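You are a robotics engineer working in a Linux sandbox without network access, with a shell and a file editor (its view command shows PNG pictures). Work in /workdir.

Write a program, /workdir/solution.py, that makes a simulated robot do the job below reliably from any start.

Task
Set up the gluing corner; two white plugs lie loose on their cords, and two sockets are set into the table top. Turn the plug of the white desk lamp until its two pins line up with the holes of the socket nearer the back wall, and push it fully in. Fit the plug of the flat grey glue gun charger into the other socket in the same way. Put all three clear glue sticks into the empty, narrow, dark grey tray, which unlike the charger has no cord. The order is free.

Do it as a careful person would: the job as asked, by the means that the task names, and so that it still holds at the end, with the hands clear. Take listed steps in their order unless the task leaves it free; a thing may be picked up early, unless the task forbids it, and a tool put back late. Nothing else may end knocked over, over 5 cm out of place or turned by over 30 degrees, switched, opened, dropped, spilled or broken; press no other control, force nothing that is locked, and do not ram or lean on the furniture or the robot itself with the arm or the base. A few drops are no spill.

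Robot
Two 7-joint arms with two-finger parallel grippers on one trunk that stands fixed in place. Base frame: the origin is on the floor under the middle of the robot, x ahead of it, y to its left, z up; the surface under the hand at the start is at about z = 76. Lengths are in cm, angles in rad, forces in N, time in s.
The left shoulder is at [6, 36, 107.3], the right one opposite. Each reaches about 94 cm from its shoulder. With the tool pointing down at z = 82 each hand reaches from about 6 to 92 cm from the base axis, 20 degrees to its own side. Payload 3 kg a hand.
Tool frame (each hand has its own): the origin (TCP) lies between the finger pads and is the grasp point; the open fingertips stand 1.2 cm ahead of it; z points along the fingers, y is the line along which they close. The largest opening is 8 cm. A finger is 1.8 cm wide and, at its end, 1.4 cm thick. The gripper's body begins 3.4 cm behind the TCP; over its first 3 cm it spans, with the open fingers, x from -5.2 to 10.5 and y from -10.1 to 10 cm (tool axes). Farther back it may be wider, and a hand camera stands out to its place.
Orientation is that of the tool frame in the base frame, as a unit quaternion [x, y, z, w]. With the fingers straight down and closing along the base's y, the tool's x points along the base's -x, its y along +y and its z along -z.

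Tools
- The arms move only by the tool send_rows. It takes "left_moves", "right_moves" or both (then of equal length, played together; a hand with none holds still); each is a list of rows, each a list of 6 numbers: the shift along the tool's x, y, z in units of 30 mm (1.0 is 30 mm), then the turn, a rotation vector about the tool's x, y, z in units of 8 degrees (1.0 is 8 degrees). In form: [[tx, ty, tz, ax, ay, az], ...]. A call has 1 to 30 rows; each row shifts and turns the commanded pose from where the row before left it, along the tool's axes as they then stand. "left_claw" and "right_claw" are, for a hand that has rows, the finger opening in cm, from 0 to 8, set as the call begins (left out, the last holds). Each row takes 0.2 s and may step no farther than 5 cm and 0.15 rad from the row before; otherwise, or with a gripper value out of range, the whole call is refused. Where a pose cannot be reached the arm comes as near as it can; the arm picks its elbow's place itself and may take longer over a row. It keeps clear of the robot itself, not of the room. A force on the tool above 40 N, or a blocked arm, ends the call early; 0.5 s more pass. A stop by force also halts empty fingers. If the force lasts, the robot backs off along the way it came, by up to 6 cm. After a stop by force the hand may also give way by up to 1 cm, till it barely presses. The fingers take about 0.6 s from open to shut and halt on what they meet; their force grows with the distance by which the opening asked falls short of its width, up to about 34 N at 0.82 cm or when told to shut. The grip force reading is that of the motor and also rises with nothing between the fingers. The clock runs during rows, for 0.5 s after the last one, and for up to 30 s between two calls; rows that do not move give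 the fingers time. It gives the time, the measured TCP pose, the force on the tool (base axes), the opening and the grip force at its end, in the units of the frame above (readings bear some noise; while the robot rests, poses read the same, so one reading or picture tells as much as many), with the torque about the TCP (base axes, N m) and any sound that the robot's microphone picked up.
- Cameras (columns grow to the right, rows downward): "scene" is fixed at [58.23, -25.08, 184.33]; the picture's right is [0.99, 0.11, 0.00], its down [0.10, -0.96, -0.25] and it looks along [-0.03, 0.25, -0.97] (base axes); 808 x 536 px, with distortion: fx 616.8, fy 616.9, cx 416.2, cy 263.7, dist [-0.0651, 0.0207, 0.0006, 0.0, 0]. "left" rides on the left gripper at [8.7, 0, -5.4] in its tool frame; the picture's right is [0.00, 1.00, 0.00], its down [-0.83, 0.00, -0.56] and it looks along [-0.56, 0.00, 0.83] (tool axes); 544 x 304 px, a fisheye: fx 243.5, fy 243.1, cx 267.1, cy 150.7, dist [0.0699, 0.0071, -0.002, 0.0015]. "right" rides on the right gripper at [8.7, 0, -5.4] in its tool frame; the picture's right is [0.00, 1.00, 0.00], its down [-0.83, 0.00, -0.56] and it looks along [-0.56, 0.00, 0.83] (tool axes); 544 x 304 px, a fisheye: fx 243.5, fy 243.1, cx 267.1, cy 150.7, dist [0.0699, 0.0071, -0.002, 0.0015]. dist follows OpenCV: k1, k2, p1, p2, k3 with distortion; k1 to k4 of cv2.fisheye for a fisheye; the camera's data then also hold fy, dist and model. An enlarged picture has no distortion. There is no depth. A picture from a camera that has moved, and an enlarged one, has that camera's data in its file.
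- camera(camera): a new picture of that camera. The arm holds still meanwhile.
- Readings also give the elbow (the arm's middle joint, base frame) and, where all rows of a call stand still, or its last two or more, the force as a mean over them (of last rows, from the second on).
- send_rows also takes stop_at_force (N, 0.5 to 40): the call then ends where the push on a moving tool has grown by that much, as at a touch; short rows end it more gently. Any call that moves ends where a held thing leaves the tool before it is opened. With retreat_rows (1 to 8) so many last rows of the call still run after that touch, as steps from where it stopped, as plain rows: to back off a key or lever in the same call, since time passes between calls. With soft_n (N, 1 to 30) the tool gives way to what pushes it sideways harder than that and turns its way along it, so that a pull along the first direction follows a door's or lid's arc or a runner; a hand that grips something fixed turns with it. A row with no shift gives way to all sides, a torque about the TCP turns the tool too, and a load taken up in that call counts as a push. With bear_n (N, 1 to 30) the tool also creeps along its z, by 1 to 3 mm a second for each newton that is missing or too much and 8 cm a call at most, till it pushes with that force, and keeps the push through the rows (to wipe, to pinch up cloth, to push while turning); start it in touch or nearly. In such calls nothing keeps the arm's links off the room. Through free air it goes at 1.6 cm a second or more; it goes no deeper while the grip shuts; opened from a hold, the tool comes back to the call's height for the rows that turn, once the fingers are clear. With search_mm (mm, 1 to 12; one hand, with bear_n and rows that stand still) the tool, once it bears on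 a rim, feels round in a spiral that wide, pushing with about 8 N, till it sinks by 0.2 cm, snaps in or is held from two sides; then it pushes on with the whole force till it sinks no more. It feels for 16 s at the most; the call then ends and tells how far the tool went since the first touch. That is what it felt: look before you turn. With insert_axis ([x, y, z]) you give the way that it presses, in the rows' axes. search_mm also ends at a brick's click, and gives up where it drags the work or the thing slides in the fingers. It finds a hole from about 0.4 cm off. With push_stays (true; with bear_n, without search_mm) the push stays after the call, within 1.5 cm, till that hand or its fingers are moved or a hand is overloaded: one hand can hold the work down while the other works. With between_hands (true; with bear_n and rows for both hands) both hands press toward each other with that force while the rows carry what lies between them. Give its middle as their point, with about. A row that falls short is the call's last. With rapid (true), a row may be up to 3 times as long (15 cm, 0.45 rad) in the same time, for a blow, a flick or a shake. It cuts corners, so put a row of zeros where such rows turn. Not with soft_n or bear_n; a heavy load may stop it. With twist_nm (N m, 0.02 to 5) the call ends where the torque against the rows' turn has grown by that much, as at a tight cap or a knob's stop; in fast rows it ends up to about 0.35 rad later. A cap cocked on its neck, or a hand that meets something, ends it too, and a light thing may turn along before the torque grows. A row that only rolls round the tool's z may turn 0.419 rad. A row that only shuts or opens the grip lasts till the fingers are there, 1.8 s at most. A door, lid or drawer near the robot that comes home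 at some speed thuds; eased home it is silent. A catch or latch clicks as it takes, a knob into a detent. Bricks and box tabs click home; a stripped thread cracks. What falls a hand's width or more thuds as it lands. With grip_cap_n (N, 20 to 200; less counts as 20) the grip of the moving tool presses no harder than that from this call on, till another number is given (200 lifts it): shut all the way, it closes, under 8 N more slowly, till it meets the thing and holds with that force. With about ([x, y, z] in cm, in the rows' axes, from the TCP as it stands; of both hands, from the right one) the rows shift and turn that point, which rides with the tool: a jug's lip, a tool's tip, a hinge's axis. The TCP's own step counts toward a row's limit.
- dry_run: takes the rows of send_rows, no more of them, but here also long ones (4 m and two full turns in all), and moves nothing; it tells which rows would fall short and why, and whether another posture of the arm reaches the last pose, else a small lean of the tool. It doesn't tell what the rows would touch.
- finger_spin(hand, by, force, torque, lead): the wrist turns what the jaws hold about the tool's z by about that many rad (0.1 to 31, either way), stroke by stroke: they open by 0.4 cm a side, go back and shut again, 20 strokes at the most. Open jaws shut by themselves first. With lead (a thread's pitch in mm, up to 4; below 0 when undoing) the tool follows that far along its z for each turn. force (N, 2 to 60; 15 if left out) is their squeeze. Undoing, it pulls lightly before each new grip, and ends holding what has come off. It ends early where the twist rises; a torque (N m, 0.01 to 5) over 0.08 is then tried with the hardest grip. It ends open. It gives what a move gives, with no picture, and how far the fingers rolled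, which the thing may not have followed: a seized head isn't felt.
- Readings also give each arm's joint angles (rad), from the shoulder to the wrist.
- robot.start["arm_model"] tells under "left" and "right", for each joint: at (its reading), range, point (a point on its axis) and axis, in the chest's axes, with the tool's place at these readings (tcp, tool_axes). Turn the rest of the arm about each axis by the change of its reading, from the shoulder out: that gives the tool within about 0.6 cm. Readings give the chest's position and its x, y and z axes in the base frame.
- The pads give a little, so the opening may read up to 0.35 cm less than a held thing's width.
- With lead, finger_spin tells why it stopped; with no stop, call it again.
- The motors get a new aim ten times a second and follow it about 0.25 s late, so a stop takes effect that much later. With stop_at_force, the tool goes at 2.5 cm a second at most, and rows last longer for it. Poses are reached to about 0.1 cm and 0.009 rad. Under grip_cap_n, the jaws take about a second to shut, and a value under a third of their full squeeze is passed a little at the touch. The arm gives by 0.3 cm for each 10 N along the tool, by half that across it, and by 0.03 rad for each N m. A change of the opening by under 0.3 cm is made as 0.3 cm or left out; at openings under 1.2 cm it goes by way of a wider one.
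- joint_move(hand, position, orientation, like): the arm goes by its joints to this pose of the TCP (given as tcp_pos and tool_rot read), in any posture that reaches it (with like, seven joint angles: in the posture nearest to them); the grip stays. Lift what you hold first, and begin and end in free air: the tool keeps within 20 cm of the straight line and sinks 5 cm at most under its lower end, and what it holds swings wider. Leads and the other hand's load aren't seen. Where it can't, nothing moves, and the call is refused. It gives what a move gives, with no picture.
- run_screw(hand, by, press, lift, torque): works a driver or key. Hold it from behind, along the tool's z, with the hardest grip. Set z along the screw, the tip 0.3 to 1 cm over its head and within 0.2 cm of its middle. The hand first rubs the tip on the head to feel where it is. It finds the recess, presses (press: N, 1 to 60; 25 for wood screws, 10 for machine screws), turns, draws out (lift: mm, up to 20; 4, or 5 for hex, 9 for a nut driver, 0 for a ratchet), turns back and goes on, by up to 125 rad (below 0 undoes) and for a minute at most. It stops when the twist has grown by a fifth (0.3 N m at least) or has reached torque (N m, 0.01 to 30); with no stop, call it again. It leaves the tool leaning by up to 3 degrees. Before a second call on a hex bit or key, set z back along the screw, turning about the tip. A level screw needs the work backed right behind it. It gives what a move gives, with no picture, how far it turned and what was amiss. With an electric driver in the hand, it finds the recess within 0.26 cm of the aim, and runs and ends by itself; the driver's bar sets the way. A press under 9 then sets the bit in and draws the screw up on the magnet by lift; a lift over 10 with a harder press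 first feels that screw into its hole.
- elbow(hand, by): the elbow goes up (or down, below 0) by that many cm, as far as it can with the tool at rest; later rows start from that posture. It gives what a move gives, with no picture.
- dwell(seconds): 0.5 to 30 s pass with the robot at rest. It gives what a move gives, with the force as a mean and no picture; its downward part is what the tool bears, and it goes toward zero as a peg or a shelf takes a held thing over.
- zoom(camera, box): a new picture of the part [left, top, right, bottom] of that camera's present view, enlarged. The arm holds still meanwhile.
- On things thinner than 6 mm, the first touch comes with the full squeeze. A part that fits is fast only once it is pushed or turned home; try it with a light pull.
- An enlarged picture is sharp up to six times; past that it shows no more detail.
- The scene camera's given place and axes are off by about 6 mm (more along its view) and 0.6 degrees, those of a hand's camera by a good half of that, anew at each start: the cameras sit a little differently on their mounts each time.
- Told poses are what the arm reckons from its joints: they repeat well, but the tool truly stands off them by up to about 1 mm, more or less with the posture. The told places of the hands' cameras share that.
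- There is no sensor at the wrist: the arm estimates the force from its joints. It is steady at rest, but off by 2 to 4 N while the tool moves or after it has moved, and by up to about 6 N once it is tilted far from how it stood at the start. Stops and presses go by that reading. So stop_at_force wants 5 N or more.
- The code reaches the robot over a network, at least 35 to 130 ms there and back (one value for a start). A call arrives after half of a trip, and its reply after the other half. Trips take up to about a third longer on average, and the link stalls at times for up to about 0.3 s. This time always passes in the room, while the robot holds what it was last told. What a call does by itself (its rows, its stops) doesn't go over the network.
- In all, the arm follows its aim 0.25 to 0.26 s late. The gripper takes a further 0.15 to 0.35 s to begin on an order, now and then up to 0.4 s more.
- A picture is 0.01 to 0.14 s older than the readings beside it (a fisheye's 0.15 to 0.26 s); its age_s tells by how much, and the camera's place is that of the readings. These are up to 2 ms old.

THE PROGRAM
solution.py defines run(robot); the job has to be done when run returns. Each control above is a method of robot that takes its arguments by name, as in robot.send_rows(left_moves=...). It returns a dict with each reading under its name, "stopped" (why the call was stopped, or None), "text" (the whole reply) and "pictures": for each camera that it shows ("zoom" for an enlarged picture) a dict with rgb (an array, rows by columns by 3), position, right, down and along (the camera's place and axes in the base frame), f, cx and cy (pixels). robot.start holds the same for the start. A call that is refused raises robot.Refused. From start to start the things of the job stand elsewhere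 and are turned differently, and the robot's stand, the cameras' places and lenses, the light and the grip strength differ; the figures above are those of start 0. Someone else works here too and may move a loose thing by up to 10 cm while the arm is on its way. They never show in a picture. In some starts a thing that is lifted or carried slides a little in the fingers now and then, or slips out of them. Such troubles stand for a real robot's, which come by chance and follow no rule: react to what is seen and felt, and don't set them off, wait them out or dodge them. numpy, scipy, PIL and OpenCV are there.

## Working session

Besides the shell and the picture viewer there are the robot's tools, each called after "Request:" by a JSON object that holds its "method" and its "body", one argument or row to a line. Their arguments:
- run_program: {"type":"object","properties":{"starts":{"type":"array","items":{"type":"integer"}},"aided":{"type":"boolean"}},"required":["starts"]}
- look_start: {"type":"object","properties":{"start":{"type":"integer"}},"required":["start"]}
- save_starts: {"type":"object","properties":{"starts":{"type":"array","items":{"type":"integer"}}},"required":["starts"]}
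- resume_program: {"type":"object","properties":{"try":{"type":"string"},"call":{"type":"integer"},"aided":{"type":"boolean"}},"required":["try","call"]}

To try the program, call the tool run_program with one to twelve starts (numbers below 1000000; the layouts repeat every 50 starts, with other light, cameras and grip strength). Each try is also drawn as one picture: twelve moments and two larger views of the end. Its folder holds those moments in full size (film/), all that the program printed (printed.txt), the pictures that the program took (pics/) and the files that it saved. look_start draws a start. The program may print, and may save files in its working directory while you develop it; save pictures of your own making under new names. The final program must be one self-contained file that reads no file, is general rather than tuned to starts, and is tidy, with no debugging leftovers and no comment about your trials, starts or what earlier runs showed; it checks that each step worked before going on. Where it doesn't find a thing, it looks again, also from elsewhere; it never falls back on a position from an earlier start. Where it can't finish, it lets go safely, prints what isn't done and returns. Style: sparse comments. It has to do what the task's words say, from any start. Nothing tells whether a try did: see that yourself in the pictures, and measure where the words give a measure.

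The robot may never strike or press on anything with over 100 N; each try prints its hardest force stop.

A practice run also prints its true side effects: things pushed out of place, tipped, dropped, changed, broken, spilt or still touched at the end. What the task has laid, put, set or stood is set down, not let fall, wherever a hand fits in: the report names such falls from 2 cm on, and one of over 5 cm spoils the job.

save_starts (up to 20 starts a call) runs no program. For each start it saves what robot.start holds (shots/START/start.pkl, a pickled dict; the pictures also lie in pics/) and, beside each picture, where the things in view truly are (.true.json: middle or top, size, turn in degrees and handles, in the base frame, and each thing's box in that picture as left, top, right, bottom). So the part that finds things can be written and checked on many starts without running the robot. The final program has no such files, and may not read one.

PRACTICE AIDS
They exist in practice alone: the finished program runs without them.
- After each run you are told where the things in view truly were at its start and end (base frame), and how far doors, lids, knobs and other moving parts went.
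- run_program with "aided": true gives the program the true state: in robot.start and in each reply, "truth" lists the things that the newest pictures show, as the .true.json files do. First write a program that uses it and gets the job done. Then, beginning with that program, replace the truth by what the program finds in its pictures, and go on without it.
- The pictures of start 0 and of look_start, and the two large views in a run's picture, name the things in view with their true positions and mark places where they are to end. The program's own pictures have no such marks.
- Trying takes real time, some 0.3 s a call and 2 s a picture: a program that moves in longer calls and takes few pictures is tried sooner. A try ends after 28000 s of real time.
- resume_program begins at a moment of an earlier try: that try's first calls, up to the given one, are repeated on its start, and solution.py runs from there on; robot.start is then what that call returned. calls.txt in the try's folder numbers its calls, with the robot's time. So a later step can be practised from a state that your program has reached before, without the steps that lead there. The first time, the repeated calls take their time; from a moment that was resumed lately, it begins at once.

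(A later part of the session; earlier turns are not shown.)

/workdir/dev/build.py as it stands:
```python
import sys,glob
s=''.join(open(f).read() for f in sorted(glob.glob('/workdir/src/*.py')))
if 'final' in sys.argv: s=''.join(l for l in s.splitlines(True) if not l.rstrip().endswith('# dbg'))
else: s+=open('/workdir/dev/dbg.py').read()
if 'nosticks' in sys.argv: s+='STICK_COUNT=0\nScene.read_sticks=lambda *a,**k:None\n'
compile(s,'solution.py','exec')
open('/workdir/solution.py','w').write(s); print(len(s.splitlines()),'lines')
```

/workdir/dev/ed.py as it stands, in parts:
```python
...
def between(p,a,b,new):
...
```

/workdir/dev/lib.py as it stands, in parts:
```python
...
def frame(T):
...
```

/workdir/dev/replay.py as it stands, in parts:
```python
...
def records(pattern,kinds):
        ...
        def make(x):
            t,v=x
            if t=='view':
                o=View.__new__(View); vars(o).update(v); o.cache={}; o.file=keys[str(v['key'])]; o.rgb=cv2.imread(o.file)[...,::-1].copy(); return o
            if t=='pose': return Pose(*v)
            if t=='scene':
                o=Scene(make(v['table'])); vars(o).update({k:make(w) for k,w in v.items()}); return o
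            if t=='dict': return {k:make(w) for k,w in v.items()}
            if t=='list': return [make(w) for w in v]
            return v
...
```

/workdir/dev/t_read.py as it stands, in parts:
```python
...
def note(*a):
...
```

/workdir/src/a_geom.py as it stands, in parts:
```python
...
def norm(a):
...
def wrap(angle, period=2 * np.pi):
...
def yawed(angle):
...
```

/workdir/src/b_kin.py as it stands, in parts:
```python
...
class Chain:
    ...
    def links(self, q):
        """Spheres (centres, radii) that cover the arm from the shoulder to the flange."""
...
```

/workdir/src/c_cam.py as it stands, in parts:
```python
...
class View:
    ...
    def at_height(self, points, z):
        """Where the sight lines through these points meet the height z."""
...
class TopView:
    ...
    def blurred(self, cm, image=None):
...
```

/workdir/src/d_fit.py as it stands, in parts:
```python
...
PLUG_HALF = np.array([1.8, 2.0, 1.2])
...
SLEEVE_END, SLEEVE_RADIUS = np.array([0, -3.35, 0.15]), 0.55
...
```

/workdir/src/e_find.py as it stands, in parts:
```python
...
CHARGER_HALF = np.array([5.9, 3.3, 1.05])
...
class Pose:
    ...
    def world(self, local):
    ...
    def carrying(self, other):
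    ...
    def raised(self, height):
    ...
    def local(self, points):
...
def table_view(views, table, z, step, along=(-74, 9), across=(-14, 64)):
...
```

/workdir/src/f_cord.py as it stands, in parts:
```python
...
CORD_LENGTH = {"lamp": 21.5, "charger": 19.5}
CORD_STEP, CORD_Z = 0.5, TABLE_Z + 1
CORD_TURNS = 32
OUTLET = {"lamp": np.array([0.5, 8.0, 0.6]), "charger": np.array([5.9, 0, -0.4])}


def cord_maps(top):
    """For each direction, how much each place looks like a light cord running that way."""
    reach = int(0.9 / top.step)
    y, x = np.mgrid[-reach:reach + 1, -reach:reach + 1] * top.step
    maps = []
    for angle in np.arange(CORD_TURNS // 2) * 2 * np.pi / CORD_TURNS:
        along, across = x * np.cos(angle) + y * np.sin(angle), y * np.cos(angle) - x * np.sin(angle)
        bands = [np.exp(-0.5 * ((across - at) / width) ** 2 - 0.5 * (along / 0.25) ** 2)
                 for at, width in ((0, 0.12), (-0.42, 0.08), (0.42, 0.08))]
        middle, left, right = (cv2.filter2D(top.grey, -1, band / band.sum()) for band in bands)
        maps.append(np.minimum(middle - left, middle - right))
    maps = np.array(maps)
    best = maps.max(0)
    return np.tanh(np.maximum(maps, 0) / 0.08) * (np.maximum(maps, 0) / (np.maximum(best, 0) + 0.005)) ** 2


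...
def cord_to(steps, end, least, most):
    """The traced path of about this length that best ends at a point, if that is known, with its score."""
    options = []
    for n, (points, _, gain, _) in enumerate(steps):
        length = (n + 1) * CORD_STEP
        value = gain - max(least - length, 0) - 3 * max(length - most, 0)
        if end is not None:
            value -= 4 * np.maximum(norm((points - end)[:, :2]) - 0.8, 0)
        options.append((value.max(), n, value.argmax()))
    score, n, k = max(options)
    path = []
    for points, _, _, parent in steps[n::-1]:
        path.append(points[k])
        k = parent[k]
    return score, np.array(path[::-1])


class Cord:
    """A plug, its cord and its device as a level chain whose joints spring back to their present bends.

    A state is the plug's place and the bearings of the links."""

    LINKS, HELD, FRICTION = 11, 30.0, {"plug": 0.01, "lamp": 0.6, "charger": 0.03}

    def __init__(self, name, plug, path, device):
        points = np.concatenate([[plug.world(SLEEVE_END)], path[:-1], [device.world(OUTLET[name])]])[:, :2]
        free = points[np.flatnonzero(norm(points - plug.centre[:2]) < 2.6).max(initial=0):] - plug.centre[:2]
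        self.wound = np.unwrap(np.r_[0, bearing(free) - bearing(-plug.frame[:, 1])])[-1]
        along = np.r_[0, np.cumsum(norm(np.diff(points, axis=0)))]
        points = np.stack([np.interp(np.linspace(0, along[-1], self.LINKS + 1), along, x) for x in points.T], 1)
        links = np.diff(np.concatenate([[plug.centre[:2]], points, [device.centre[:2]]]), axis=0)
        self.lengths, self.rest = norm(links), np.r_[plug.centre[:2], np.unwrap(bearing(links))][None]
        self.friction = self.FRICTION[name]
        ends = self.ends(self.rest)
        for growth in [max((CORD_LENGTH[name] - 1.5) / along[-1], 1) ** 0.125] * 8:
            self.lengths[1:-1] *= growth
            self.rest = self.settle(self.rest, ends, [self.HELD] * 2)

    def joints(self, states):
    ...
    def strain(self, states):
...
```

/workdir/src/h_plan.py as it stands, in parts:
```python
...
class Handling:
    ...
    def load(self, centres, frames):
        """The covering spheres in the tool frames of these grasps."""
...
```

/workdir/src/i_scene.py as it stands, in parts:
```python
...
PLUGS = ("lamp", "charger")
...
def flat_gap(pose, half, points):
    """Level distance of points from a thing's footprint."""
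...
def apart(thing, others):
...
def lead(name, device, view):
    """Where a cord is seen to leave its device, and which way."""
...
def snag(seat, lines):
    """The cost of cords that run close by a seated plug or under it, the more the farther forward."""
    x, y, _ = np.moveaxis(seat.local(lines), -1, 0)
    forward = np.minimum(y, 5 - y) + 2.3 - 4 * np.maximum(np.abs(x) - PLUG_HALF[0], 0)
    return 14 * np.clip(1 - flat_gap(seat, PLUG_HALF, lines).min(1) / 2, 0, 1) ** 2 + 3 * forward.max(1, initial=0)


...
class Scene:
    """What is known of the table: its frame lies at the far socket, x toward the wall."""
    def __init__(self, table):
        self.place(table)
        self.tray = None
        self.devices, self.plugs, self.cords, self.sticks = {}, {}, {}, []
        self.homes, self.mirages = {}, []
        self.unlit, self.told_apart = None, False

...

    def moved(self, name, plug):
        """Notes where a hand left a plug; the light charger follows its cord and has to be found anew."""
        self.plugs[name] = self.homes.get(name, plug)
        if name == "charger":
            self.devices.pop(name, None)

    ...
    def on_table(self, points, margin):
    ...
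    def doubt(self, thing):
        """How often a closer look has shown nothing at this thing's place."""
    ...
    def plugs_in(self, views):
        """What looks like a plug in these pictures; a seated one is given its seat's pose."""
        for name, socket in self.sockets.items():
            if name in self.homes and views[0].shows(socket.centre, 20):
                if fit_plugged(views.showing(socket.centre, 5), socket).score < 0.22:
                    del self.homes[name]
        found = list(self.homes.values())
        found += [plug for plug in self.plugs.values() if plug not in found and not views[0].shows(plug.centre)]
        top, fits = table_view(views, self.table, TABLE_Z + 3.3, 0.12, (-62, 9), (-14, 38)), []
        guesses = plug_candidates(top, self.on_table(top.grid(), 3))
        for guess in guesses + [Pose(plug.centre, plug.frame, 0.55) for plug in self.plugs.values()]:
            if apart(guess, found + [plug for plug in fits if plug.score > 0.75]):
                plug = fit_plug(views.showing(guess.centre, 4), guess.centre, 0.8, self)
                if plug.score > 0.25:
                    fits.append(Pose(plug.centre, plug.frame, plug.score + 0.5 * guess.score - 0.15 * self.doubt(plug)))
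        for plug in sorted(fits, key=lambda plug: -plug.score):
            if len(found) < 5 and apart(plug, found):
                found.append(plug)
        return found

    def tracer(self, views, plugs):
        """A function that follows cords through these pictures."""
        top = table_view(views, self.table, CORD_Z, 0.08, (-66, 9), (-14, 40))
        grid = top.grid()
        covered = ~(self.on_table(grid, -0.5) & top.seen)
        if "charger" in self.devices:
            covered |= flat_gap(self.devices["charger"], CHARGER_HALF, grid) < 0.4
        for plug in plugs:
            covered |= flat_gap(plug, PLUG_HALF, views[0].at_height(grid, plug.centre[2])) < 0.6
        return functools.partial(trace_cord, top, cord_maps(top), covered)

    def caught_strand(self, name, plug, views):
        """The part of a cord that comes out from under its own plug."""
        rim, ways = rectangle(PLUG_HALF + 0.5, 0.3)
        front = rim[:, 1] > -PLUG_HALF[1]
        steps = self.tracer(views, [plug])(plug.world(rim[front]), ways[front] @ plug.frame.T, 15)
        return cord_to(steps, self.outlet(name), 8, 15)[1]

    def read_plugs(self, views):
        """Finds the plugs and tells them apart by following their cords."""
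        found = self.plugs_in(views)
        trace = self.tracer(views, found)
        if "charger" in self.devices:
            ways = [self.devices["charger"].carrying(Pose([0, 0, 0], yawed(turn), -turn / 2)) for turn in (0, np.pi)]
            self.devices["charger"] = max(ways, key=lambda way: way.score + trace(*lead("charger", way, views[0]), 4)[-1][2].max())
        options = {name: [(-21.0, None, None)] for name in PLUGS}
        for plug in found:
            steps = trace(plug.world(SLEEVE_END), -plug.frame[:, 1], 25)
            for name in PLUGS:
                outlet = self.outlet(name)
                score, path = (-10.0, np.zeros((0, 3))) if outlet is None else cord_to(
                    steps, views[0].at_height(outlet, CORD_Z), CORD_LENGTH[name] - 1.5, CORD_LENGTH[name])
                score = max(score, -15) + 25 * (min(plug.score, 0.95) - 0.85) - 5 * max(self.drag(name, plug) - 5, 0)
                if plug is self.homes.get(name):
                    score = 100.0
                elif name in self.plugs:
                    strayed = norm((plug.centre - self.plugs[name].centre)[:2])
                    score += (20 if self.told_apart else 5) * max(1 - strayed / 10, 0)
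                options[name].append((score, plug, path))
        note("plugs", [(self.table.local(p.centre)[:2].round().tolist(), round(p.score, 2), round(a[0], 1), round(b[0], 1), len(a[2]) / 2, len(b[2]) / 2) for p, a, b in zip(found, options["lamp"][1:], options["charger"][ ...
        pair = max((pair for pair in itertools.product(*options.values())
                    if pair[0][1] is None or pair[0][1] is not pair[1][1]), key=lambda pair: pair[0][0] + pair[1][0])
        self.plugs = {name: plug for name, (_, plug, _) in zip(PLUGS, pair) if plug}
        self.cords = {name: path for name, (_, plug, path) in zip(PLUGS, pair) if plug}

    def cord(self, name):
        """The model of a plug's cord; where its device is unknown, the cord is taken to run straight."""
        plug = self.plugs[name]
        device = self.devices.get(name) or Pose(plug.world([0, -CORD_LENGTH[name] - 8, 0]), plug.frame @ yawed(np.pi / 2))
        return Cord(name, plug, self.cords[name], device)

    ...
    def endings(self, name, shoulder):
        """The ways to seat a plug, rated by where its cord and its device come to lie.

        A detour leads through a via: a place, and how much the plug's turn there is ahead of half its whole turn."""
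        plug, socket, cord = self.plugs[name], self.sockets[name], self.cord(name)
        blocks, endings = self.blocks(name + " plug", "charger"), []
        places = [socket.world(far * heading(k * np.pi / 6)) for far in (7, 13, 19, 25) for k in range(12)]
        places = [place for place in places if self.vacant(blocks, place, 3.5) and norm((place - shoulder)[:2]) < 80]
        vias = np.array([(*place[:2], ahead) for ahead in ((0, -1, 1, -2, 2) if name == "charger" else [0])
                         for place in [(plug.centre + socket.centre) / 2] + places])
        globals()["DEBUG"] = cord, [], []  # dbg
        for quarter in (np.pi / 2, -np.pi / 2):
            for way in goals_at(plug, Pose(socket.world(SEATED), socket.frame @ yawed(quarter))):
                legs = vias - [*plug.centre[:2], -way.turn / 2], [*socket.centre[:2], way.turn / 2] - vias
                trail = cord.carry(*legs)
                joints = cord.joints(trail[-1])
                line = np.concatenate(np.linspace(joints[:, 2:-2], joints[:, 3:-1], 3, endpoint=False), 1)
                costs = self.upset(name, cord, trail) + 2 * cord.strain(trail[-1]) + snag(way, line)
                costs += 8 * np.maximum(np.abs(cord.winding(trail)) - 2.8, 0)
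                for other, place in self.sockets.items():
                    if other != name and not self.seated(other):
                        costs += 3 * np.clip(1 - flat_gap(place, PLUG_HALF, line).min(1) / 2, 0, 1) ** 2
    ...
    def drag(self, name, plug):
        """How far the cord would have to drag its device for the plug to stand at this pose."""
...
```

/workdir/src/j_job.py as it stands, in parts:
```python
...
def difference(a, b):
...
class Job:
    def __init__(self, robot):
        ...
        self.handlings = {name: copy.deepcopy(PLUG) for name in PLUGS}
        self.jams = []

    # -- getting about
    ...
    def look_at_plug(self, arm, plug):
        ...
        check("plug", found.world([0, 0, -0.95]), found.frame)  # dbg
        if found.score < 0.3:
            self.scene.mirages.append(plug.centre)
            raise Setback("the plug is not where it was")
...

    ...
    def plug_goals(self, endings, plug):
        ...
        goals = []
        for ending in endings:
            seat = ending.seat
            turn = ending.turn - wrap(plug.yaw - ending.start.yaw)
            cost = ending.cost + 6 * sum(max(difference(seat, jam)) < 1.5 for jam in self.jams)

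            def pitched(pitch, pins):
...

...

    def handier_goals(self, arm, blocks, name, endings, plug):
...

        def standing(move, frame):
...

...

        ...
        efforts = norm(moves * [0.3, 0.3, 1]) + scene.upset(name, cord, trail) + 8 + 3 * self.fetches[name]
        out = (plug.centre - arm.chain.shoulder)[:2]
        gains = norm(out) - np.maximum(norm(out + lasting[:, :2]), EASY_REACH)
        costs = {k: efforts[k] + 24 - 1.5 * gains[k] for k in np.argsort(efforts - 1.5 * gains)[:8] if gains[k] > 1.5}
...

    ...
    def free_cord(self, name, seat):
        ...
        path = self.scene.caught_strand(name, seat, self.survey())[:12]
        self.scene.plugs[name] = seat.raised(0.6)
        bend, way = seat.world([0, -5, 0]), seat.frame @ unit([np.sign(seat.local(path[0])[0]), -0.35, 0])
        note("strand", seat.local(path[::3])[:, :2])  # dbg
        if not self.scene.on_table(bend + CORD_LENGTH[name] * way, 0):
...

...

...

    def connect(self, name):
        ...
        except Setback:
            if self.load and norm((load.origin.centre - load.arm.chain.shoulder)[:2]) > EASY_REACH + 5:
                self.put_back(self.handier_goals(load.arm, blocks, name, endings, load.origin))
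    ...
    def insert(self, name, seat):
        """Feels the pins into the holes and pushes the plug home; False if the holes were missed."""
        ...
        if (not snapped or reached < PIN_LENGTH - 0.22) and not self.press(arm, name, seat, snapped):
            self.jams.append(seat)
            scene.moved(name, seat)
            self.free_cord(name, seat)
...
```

View /workdir/dev/a.png

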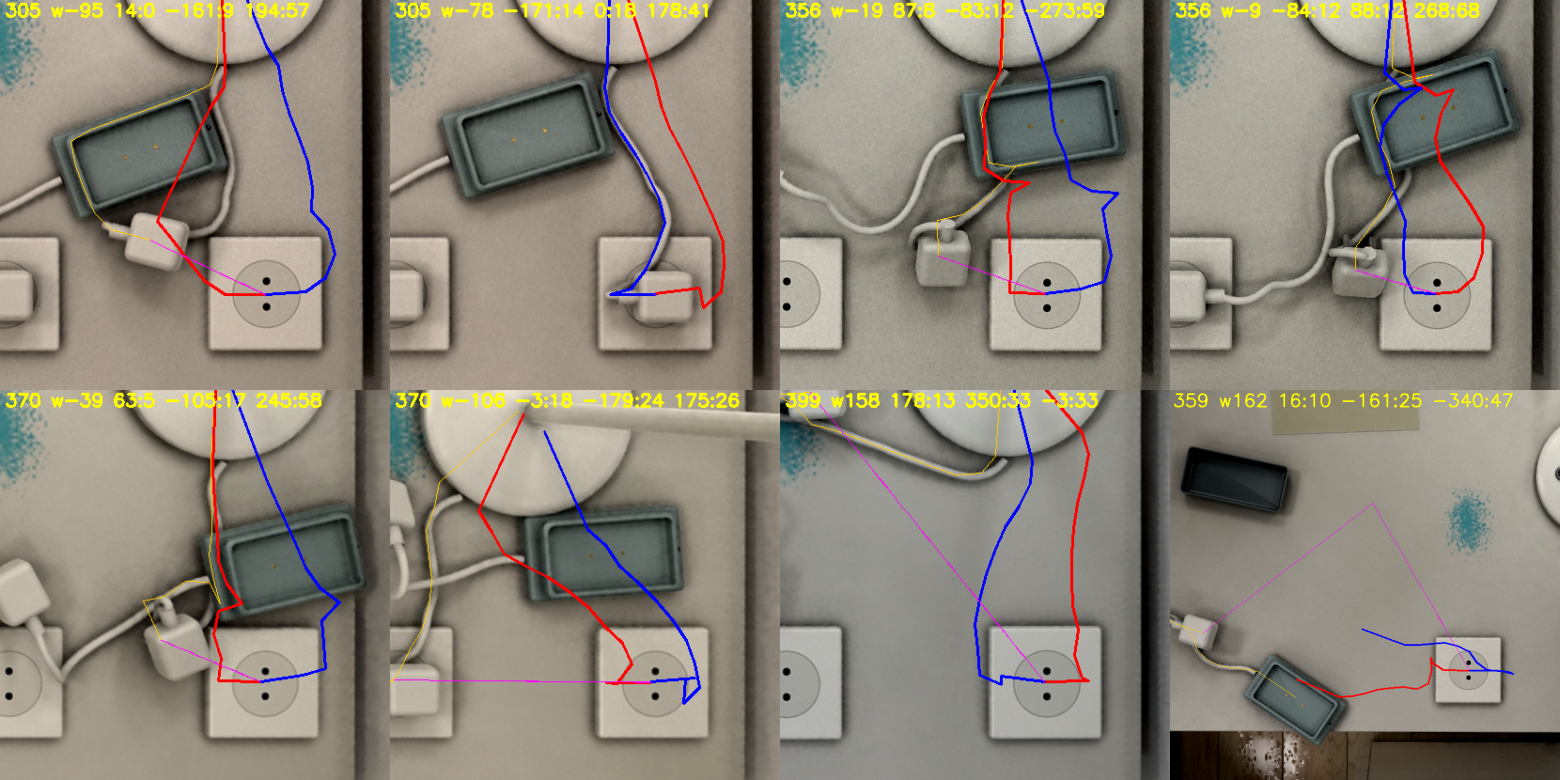

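```bash
cd /workdir; cat dev/read.txt; pkill -f t_read.py; python3 - <<'E'
import sys; sys.path.insert(0,'dev'); from ed import *
sub(F,'''    maps = np.array(maps)
    best = maps.max(0)
    return np.tanh(np.maximum(maps, 0) / 0.08) * (np.maximum(maps, 0) / (np.maximum(best, 0) + 0.005)) ** 2
''','''    white = np.clip((0.13 + np.median(top.blue) - top.blurred(0.15, top.blue)) / 0.06, 0, 1)
    maps = np.maximum(maps, 0)
    return white * np.tanh(maps / 0.08) * (maps / (maps.max(0) + 0.005)) ** 2
''')
sub(F,'how much each place looks like a light cord','how much each place looks like a white cord')
sub(I,'CORD_LENGTH[name] - 1.5, CORD_LENGTH[name])','CORD_LENGTH[name] - 1.5, CORD_LENGTH[name])')
sub(F,'value = gain - max(least - length, 0)','value = gain - 0.6 * max(least - length, 0)')
sub(F,'''        free = points[np.flat''','''        if len(path) and len(path) * CORD_STEP < CORD_LENGTH[name] - 5:
            points = np.insert(points, 1, plug.centre[:2] + (FOLD @ yawed(plug.yaw).T)[:, :2], 0)
        free = points[np.flat''')
sub(F,'''

def cord_maps''','''
FOLD = np.array([[0, -5, 0], [0, -1, 0]])


def cord_maps''')
sub(F,'''np.array([5.9, 0, -0.4])}

''','''np.array([5.9, 0, -0.4])}
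''')
sub(F,'''A state is the plug's place and the bearings of the links."""''','''A state is the plug's place and the bearings of the links. Length that is not seen lies folded under the plug."""''')
sub(I,'''                for other, place in self.sockets.items():
                    if other != name and not''','''                for seat, device in self.jams:
                    if norm(seat.world(SLEEVE_END) - way.world(SLEEVE_END)) < 3:
                        costs += 25 * np.clip(1.2 - norm((joints[:, -1] - device)[:, :2]) / 15, 0.2, 1)
                for other, place in self.sockets.items():
                    if other != name and not''')
sub(I,'self.homes, self.mirages = {}, []','self.homes, self.mirages, self.jams = {}, [], []')
sub(J,'''        self.jams = []
''','')
sub(J,'''            seat = ending.seat
            turn = ending.turn - wrap(plug.yaw - ending.start.yaw)
            cost = ending.cost + 6 * sum(max(difference(seat, jam)) < 1.5 for jam in self.jams)
''','''            seat, cost, turn = ending.seat, ending.cost, ending.turn - wrap(plug.yaw - ending.start.yaw)
''')
sub(J,'''            self.jams.append(seat)
''','')
sub(J,'''        self.scene.plugs[name] = seat.raised(0.6)
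''','''        self.scene.plugs[name] = seat.raised(0.6)
        self.scene.jams.append((seat, self.scene.devices.get(name, seat).centre))
''')
sub('dev/replay.py',"o=Scene(make(v['table']));","o=Scene(make(v['table']));")
E
cd dev; OMP_NUM_THREADS=1 python3 t6.py 039_start305:1:l 039_start305:0:l 041_start356:0:l 041_start356:2:l 041_start370:0:l 023_start320:0:l 023_start306:0:l 041_start368:0:c
```

```text
178 176 seated [0.34 0.4  0.47] Counter({0: 178})
('023_start309', 3) [([3.0, 13.0], 0.69), ([-20.0, -0.0], 1.0)] [[4.0, 8.0], [-20.0, -0.0]]
('023_start320', 2) [([-27.0, 11.0], 1.01), ([-19.0, -0.0], 0.83)] [[-20.0, -0.0], [-27.0, 11.0]]

real	19m14.685s
user	34m27.405s
sys	0m27.019s
```

View /workdir/dev/a.png

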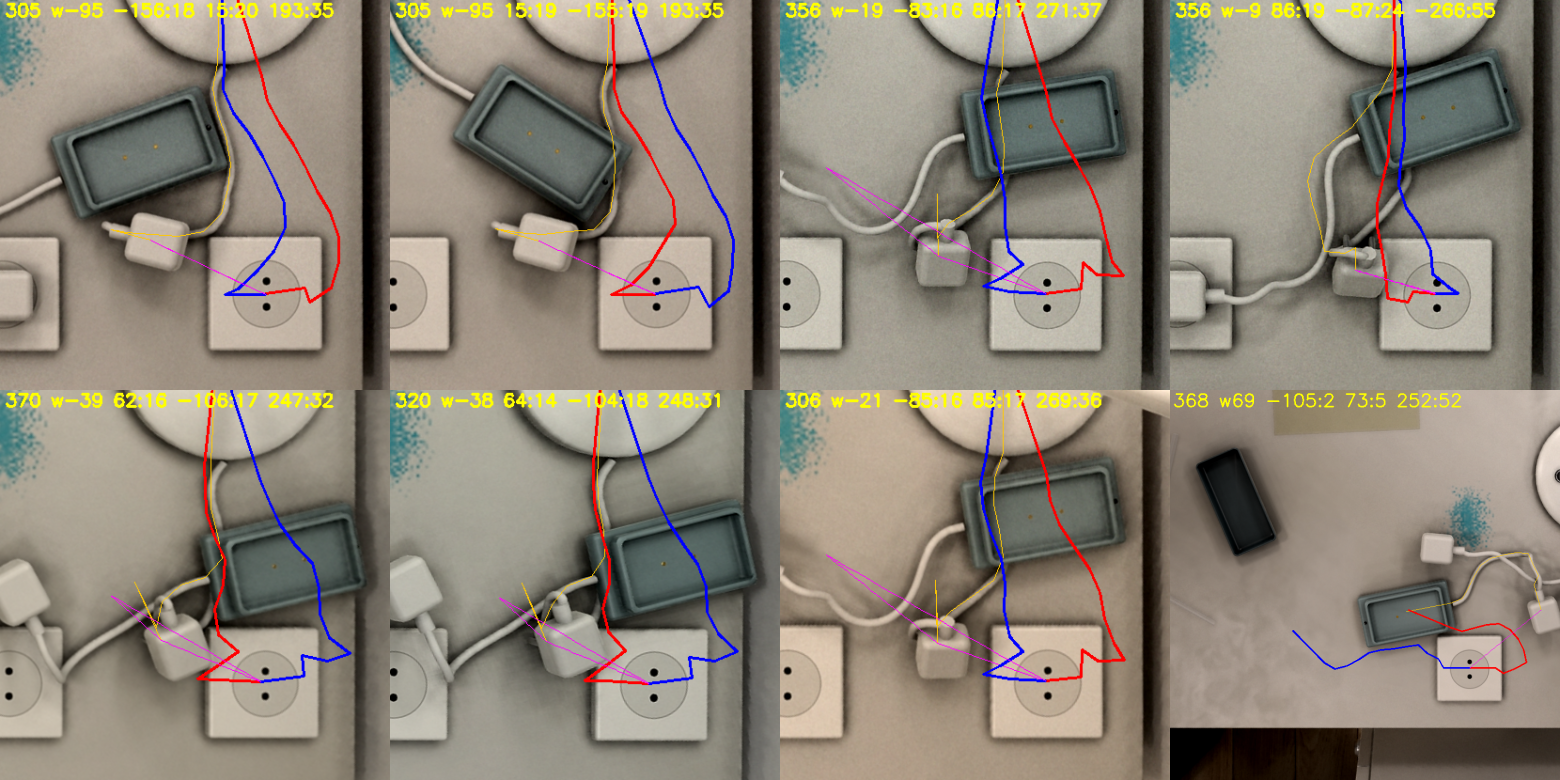

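```bash
cd /workdir; python3 - <<'E'
import sys; sys.path.insert(0,'dev'); from ed import *
sub(I,'return 14 * np.clip(1 - flat_gap(seat','return 20 * np.clip(1 - flat_gap(seat')
sub(I,'2 * cord.strain(trail[-1])','1.5 * cord.strain(trail[-1])')
sub(I,'''        vias = np.array([(*place[:2], ahead) for ahead in ((0, -1, 1, -2, 2) if name == "charger" else [0])
                         for place in [(plug.centre + socket.centre) / 2] + places])
''','''        vias = [(x, y, ahead) for ahead in (0, -1, 1, -2, 2) for x, y, _ in [(plug.centre + socket.centre) / 2] + places]
        vias = np.array(vias if name == "charger" else vias[:1])
''')
between(I,'    def tracer(','    def caught_strand(','''    def tracer(self, views, plugs, taken=()):
        """A function that follows cords through these pictures, shunning the points that another cord has taken."""
        top = table_view(views, self.table, CORD_Z, 0.08, (-66, 9), (-14, 40))
        grid, maps = top.grid(), cord_maps(top)
        covered = ~(self.on_table(grid, -0.5) & top.seen)
        if "charger" in self.devices:
            covered |= flat_gap(self.devices["charger"], CHARGER_HALF, grid) < 0.4
        for plug in plugs:
            covered |= flat_gap(plug, PLUG_HALF, views[0].at_height(grid, plug.centre[2])) < 0.6
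        if len(taken):
            maps[:, cKDTree(taken).query(grid, distance_upper_bound=1)[0] < 0.4] *= 0.2
        return functools.partial(trace_cord, top, maps, covered)

''')
between(I,'    def read_plugs(','    def cord(','''    def cord_path(self, name, steps, view):
        outlet, length = self.outlet(name), CORD_LENGTH[name]
        if outlet is None:
            return -10.0, np.zeros((0, 3))
        return cord_to(steps, view.at_height(outlet, CORD_Z), length - 1.5, length)

    def read_plugs(self, views):
        """Finds the plugs and tells them apart by following their cords."""
        found = self.plugs_in(views)
        trace = self.tracer(views, found)
        if "charger" in self.devices:
            ways = [self.devices["charger"].carrying(Pose([0, 0, 0], yawed(turn))) for turn in (0, np.pi)]
            front, back = (trace(*lead("charger", way, views[0]), 4)[-1][2].max() for way in ways)
            self.devices["charger"] = ways[int(back > front + 1.5)]
        options = {name: [(-21.0, None, None)] for name in PLUGS}
        for plug in found:
            steps = trace(plug.world(SLEEVE_END), -plug.frame[:, 1], 25)
            for name in PLUGS:
                score, path = self.cord_path(name, steps, views[0])
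                score = max(score, -15) + 35 * (min(plug.score, 0.9) - 0.82) - 5 * max(self.drag(name, plug) - 5, 0)
                if plug is self.homes.get(name):
                    score = 100.0
                elif name in self.plugs:
                    strayed = norm((plug.centre - self.plugs[name].centre)[:2])
                    score += (20 if self.told_apart else 5) * max(1 - strayed / 10, 0) / (1 + self.doubt(plug))
                options[name].append((score, plug, path))
        note("plugs", [(self.table.local(p.centre)[:2].round().tolist(), round(p.score, 2), round(a[0], 1), round(b[0], 1), len(a[2]) / 2, len(b[2]) / 2) for p, a, b in zip(found, options["lamp"][1:], options["charger"][1:])])  # dbg
        pair = max((pair for pair in itertools.product(*options.values())
                    if pair[0][1] is None or pair[0][1] is not pair[1][1]), key=lambda pair: pair[0][0] + pair[1][0])
        self.plugs, self.cords = {}, {}
        for (_, plug, path), name in sorted(zip(pair, PLUGS), key=lambda choice: -choice[0][0]):
            if plug and self.cords:
                steps = self.tracer(views, found, *self.cords.values())(plug.world(SLEEVE_END), -plug.frame[:, 1], 25)
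                _, path = self.cord_path(name, steps, views[0])
            if plug:
                self.plugs[name], self.cords[name] = plug, path

''')
sub(I,'''            if len(found) < 5 and apart(plug, found):''','''            if apart(plug, found) and (len(found) < 2 or plug.score > found[1].score - 0.15):''')
sub(J,'if found.score < 0.3:\n            self.scene.mirages','if found.score < 0.28:\n            self.scene.mirages')
sub(J,'''        out = (plug.centre - arm.chain.shoulder)[:2]
        gains''','''        efforts += 0.1 * (norm(plug.centre + moves - scene.sockets[name].centre) - 12)
        efforts += [4 * (name == "lamp") * scene.drag(name, standing(move, frame)) for move in moves]
        out = (plug.centre - arm.chain.shoulder)[:2]
        gains''')
sub(J,'name, plug)' if 0 else '''            if self.load and norm((load.origin''','''            if self.load and norm((load.origin''')
E
grep -n "def drag" -A4 src/i_scene.py; python3 dev/build.py nosticks
```

```text
315:    def drag(self, name, plug):
316-        """How far the cord would have to drag its device for the plug to stand at this pose."""
317-        outlet = self.outlet(name)
318-        return 0.0 if outlet is None else max(norm(plug.world([0, -5.3, 0]) - outlet) + 2.5 - CORD_LENGTH[name], 0)
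319-
2653 lines
```

Request:
{"method": "run_program", "body": {
  "starts": [441],
  "aided": true
}}

```text
start 441: the program ran to its end; ended at 148 s after 82 calls; force stops 0; side effects: none; picture: runs/044_start441/film.png
truly, at the start (base frame, cm): glue gun charger plug middle [37.6, -17.0, 78.1], turned 144.0 degrees; socket middle [67.8, -34.1, 75.8], turned -129.0 degrees; craft lamp plug middle [79.6, -38.2, 78.1], turned -125.0 degrees; socket middle [83.0, -46.2, 75.8], turned -129.0 degrees; hot glue stick middle [62.2, 11.3, 76.3], turned -85.0 degrees; glue stick tray top [55.7, -1.5, 76.2], turned 100.0 degrees; hot glue stick middle [42.1, -11.5, 76.3], turned 113.0 degrees; hot glue stick middle [59.0, 23.5, 76.3], turned 54.0 degrees; glue stick tray middle [55.7, -1.5, 76.9], turned 100.0 degrees; glue gun charger middle [54.5, -22.4, 77.0], turned 153.0 degrees; spray paint button middle [67.5, -63.3, 104.4], slid to -0.0 (shut 0.0, open 0.2); glue gun charger cord middle [42.7, -16.8, 77.1]; silver spray paint middle [67.5, -63.3, 95.8], turned -129.0 degrees; polishing cloth middle [43.4, -60.9, 88.3], its own corners [[41.5, -42.6, 88.3], [25.6, -61.9, 88.3], [44.9, -78.1, 88.3], [60.8, -58.9, 88.4]], 100% lying open; craft lamp cord middle [81.6, -34.4, 76.8]; spray bottle trigger middle [60.2, -70.7, 110.5], turned to -0.0 degrees (shut 0.0, open 20.0)
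truly, at the end (base frame, cm): glue gun charger plug middle [67.8, -34.1, 77.3], turned -129.0 degrees; socket middle [67.8, -34.1, 75.8], turned -129.0 degrees; craft lamp plug middle [83.0, -46.2, 77.2], turned -129.0 degrees; socket middle [83.0, -46.2, 75.8], turned -129.0 degrees; hot glue stick middle [62.2, 11.3, 76.3], turned -85.0 degrees; glue stick tray top [55.7, -1.5, 76.2], turned 100.0 degrees; hot glue stick middle [42.1, -11.5, 76.3], turned 113.0 degrees; hot glue stick middle [59.0, 23.5, 76.3], turned 54.0 degrees; polishing cloth middle [43.4, -60.9, 88.3], its own corners [[41.5, -42.6, 88.3], [25.6, -61.9, 88.3], [44.9, -78.1, 88.3], [60.8, -58.9, 88.4]], 100% lying open; spray bottle trigger middle [60.2, -70.7, 110.5], turned to -0.0 degrees (shut 0.0, open 20.0); spray paint button middle [67.5, -63.3, 104.4], slid to -0.0 (shut 0.0, open 0.2); spray bottle middle [57.9, -73.6, 101.5], turned -129.0 degrees; silver spray paint middle [67.5, -63.3, 95.8], turned -129.0 degrees; acrylic ice crystal middle [46.5, -88.2, 104.5], turned -164.0 degrees; thread spool middle [46.6, -88.1, 98.6], turned 31.0 degrees; second left findings cabinet drawer middle [48.8, -89.9, 105.5], slid to 0.0 (shut 0.0, open 12.5)
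truly, parts that move: spray paint button slides from 0 (shut) to 2 (open) mm: -0 at the start, -0 to -0 on the way, -0 at the end; spray bottle trigger turns from 0 (shut) to 20 (open) degrees: -0 at the start, -0 to -0 on the way, -0 at the end; top craft chest drawer slides from 0 (shut) to 343 (open) mm: 0 at the start, 0 to 0 on the way, 0 at the end; lamp key slides from 0 (shut) to 2 (open) mm: -0 at the start, -0 to -0 on the way, -0 at the end; second left findings cabinet drawer slides from 0 (shut) to 125 (open) mm: 0 at the start, 0 to 0 on the way, 0 at the end; third left findings cabinet drawer slides from 0 (shut) to 125 (open) mm: 0 at the start, 0 to 0 on the way, 0 at the end
```

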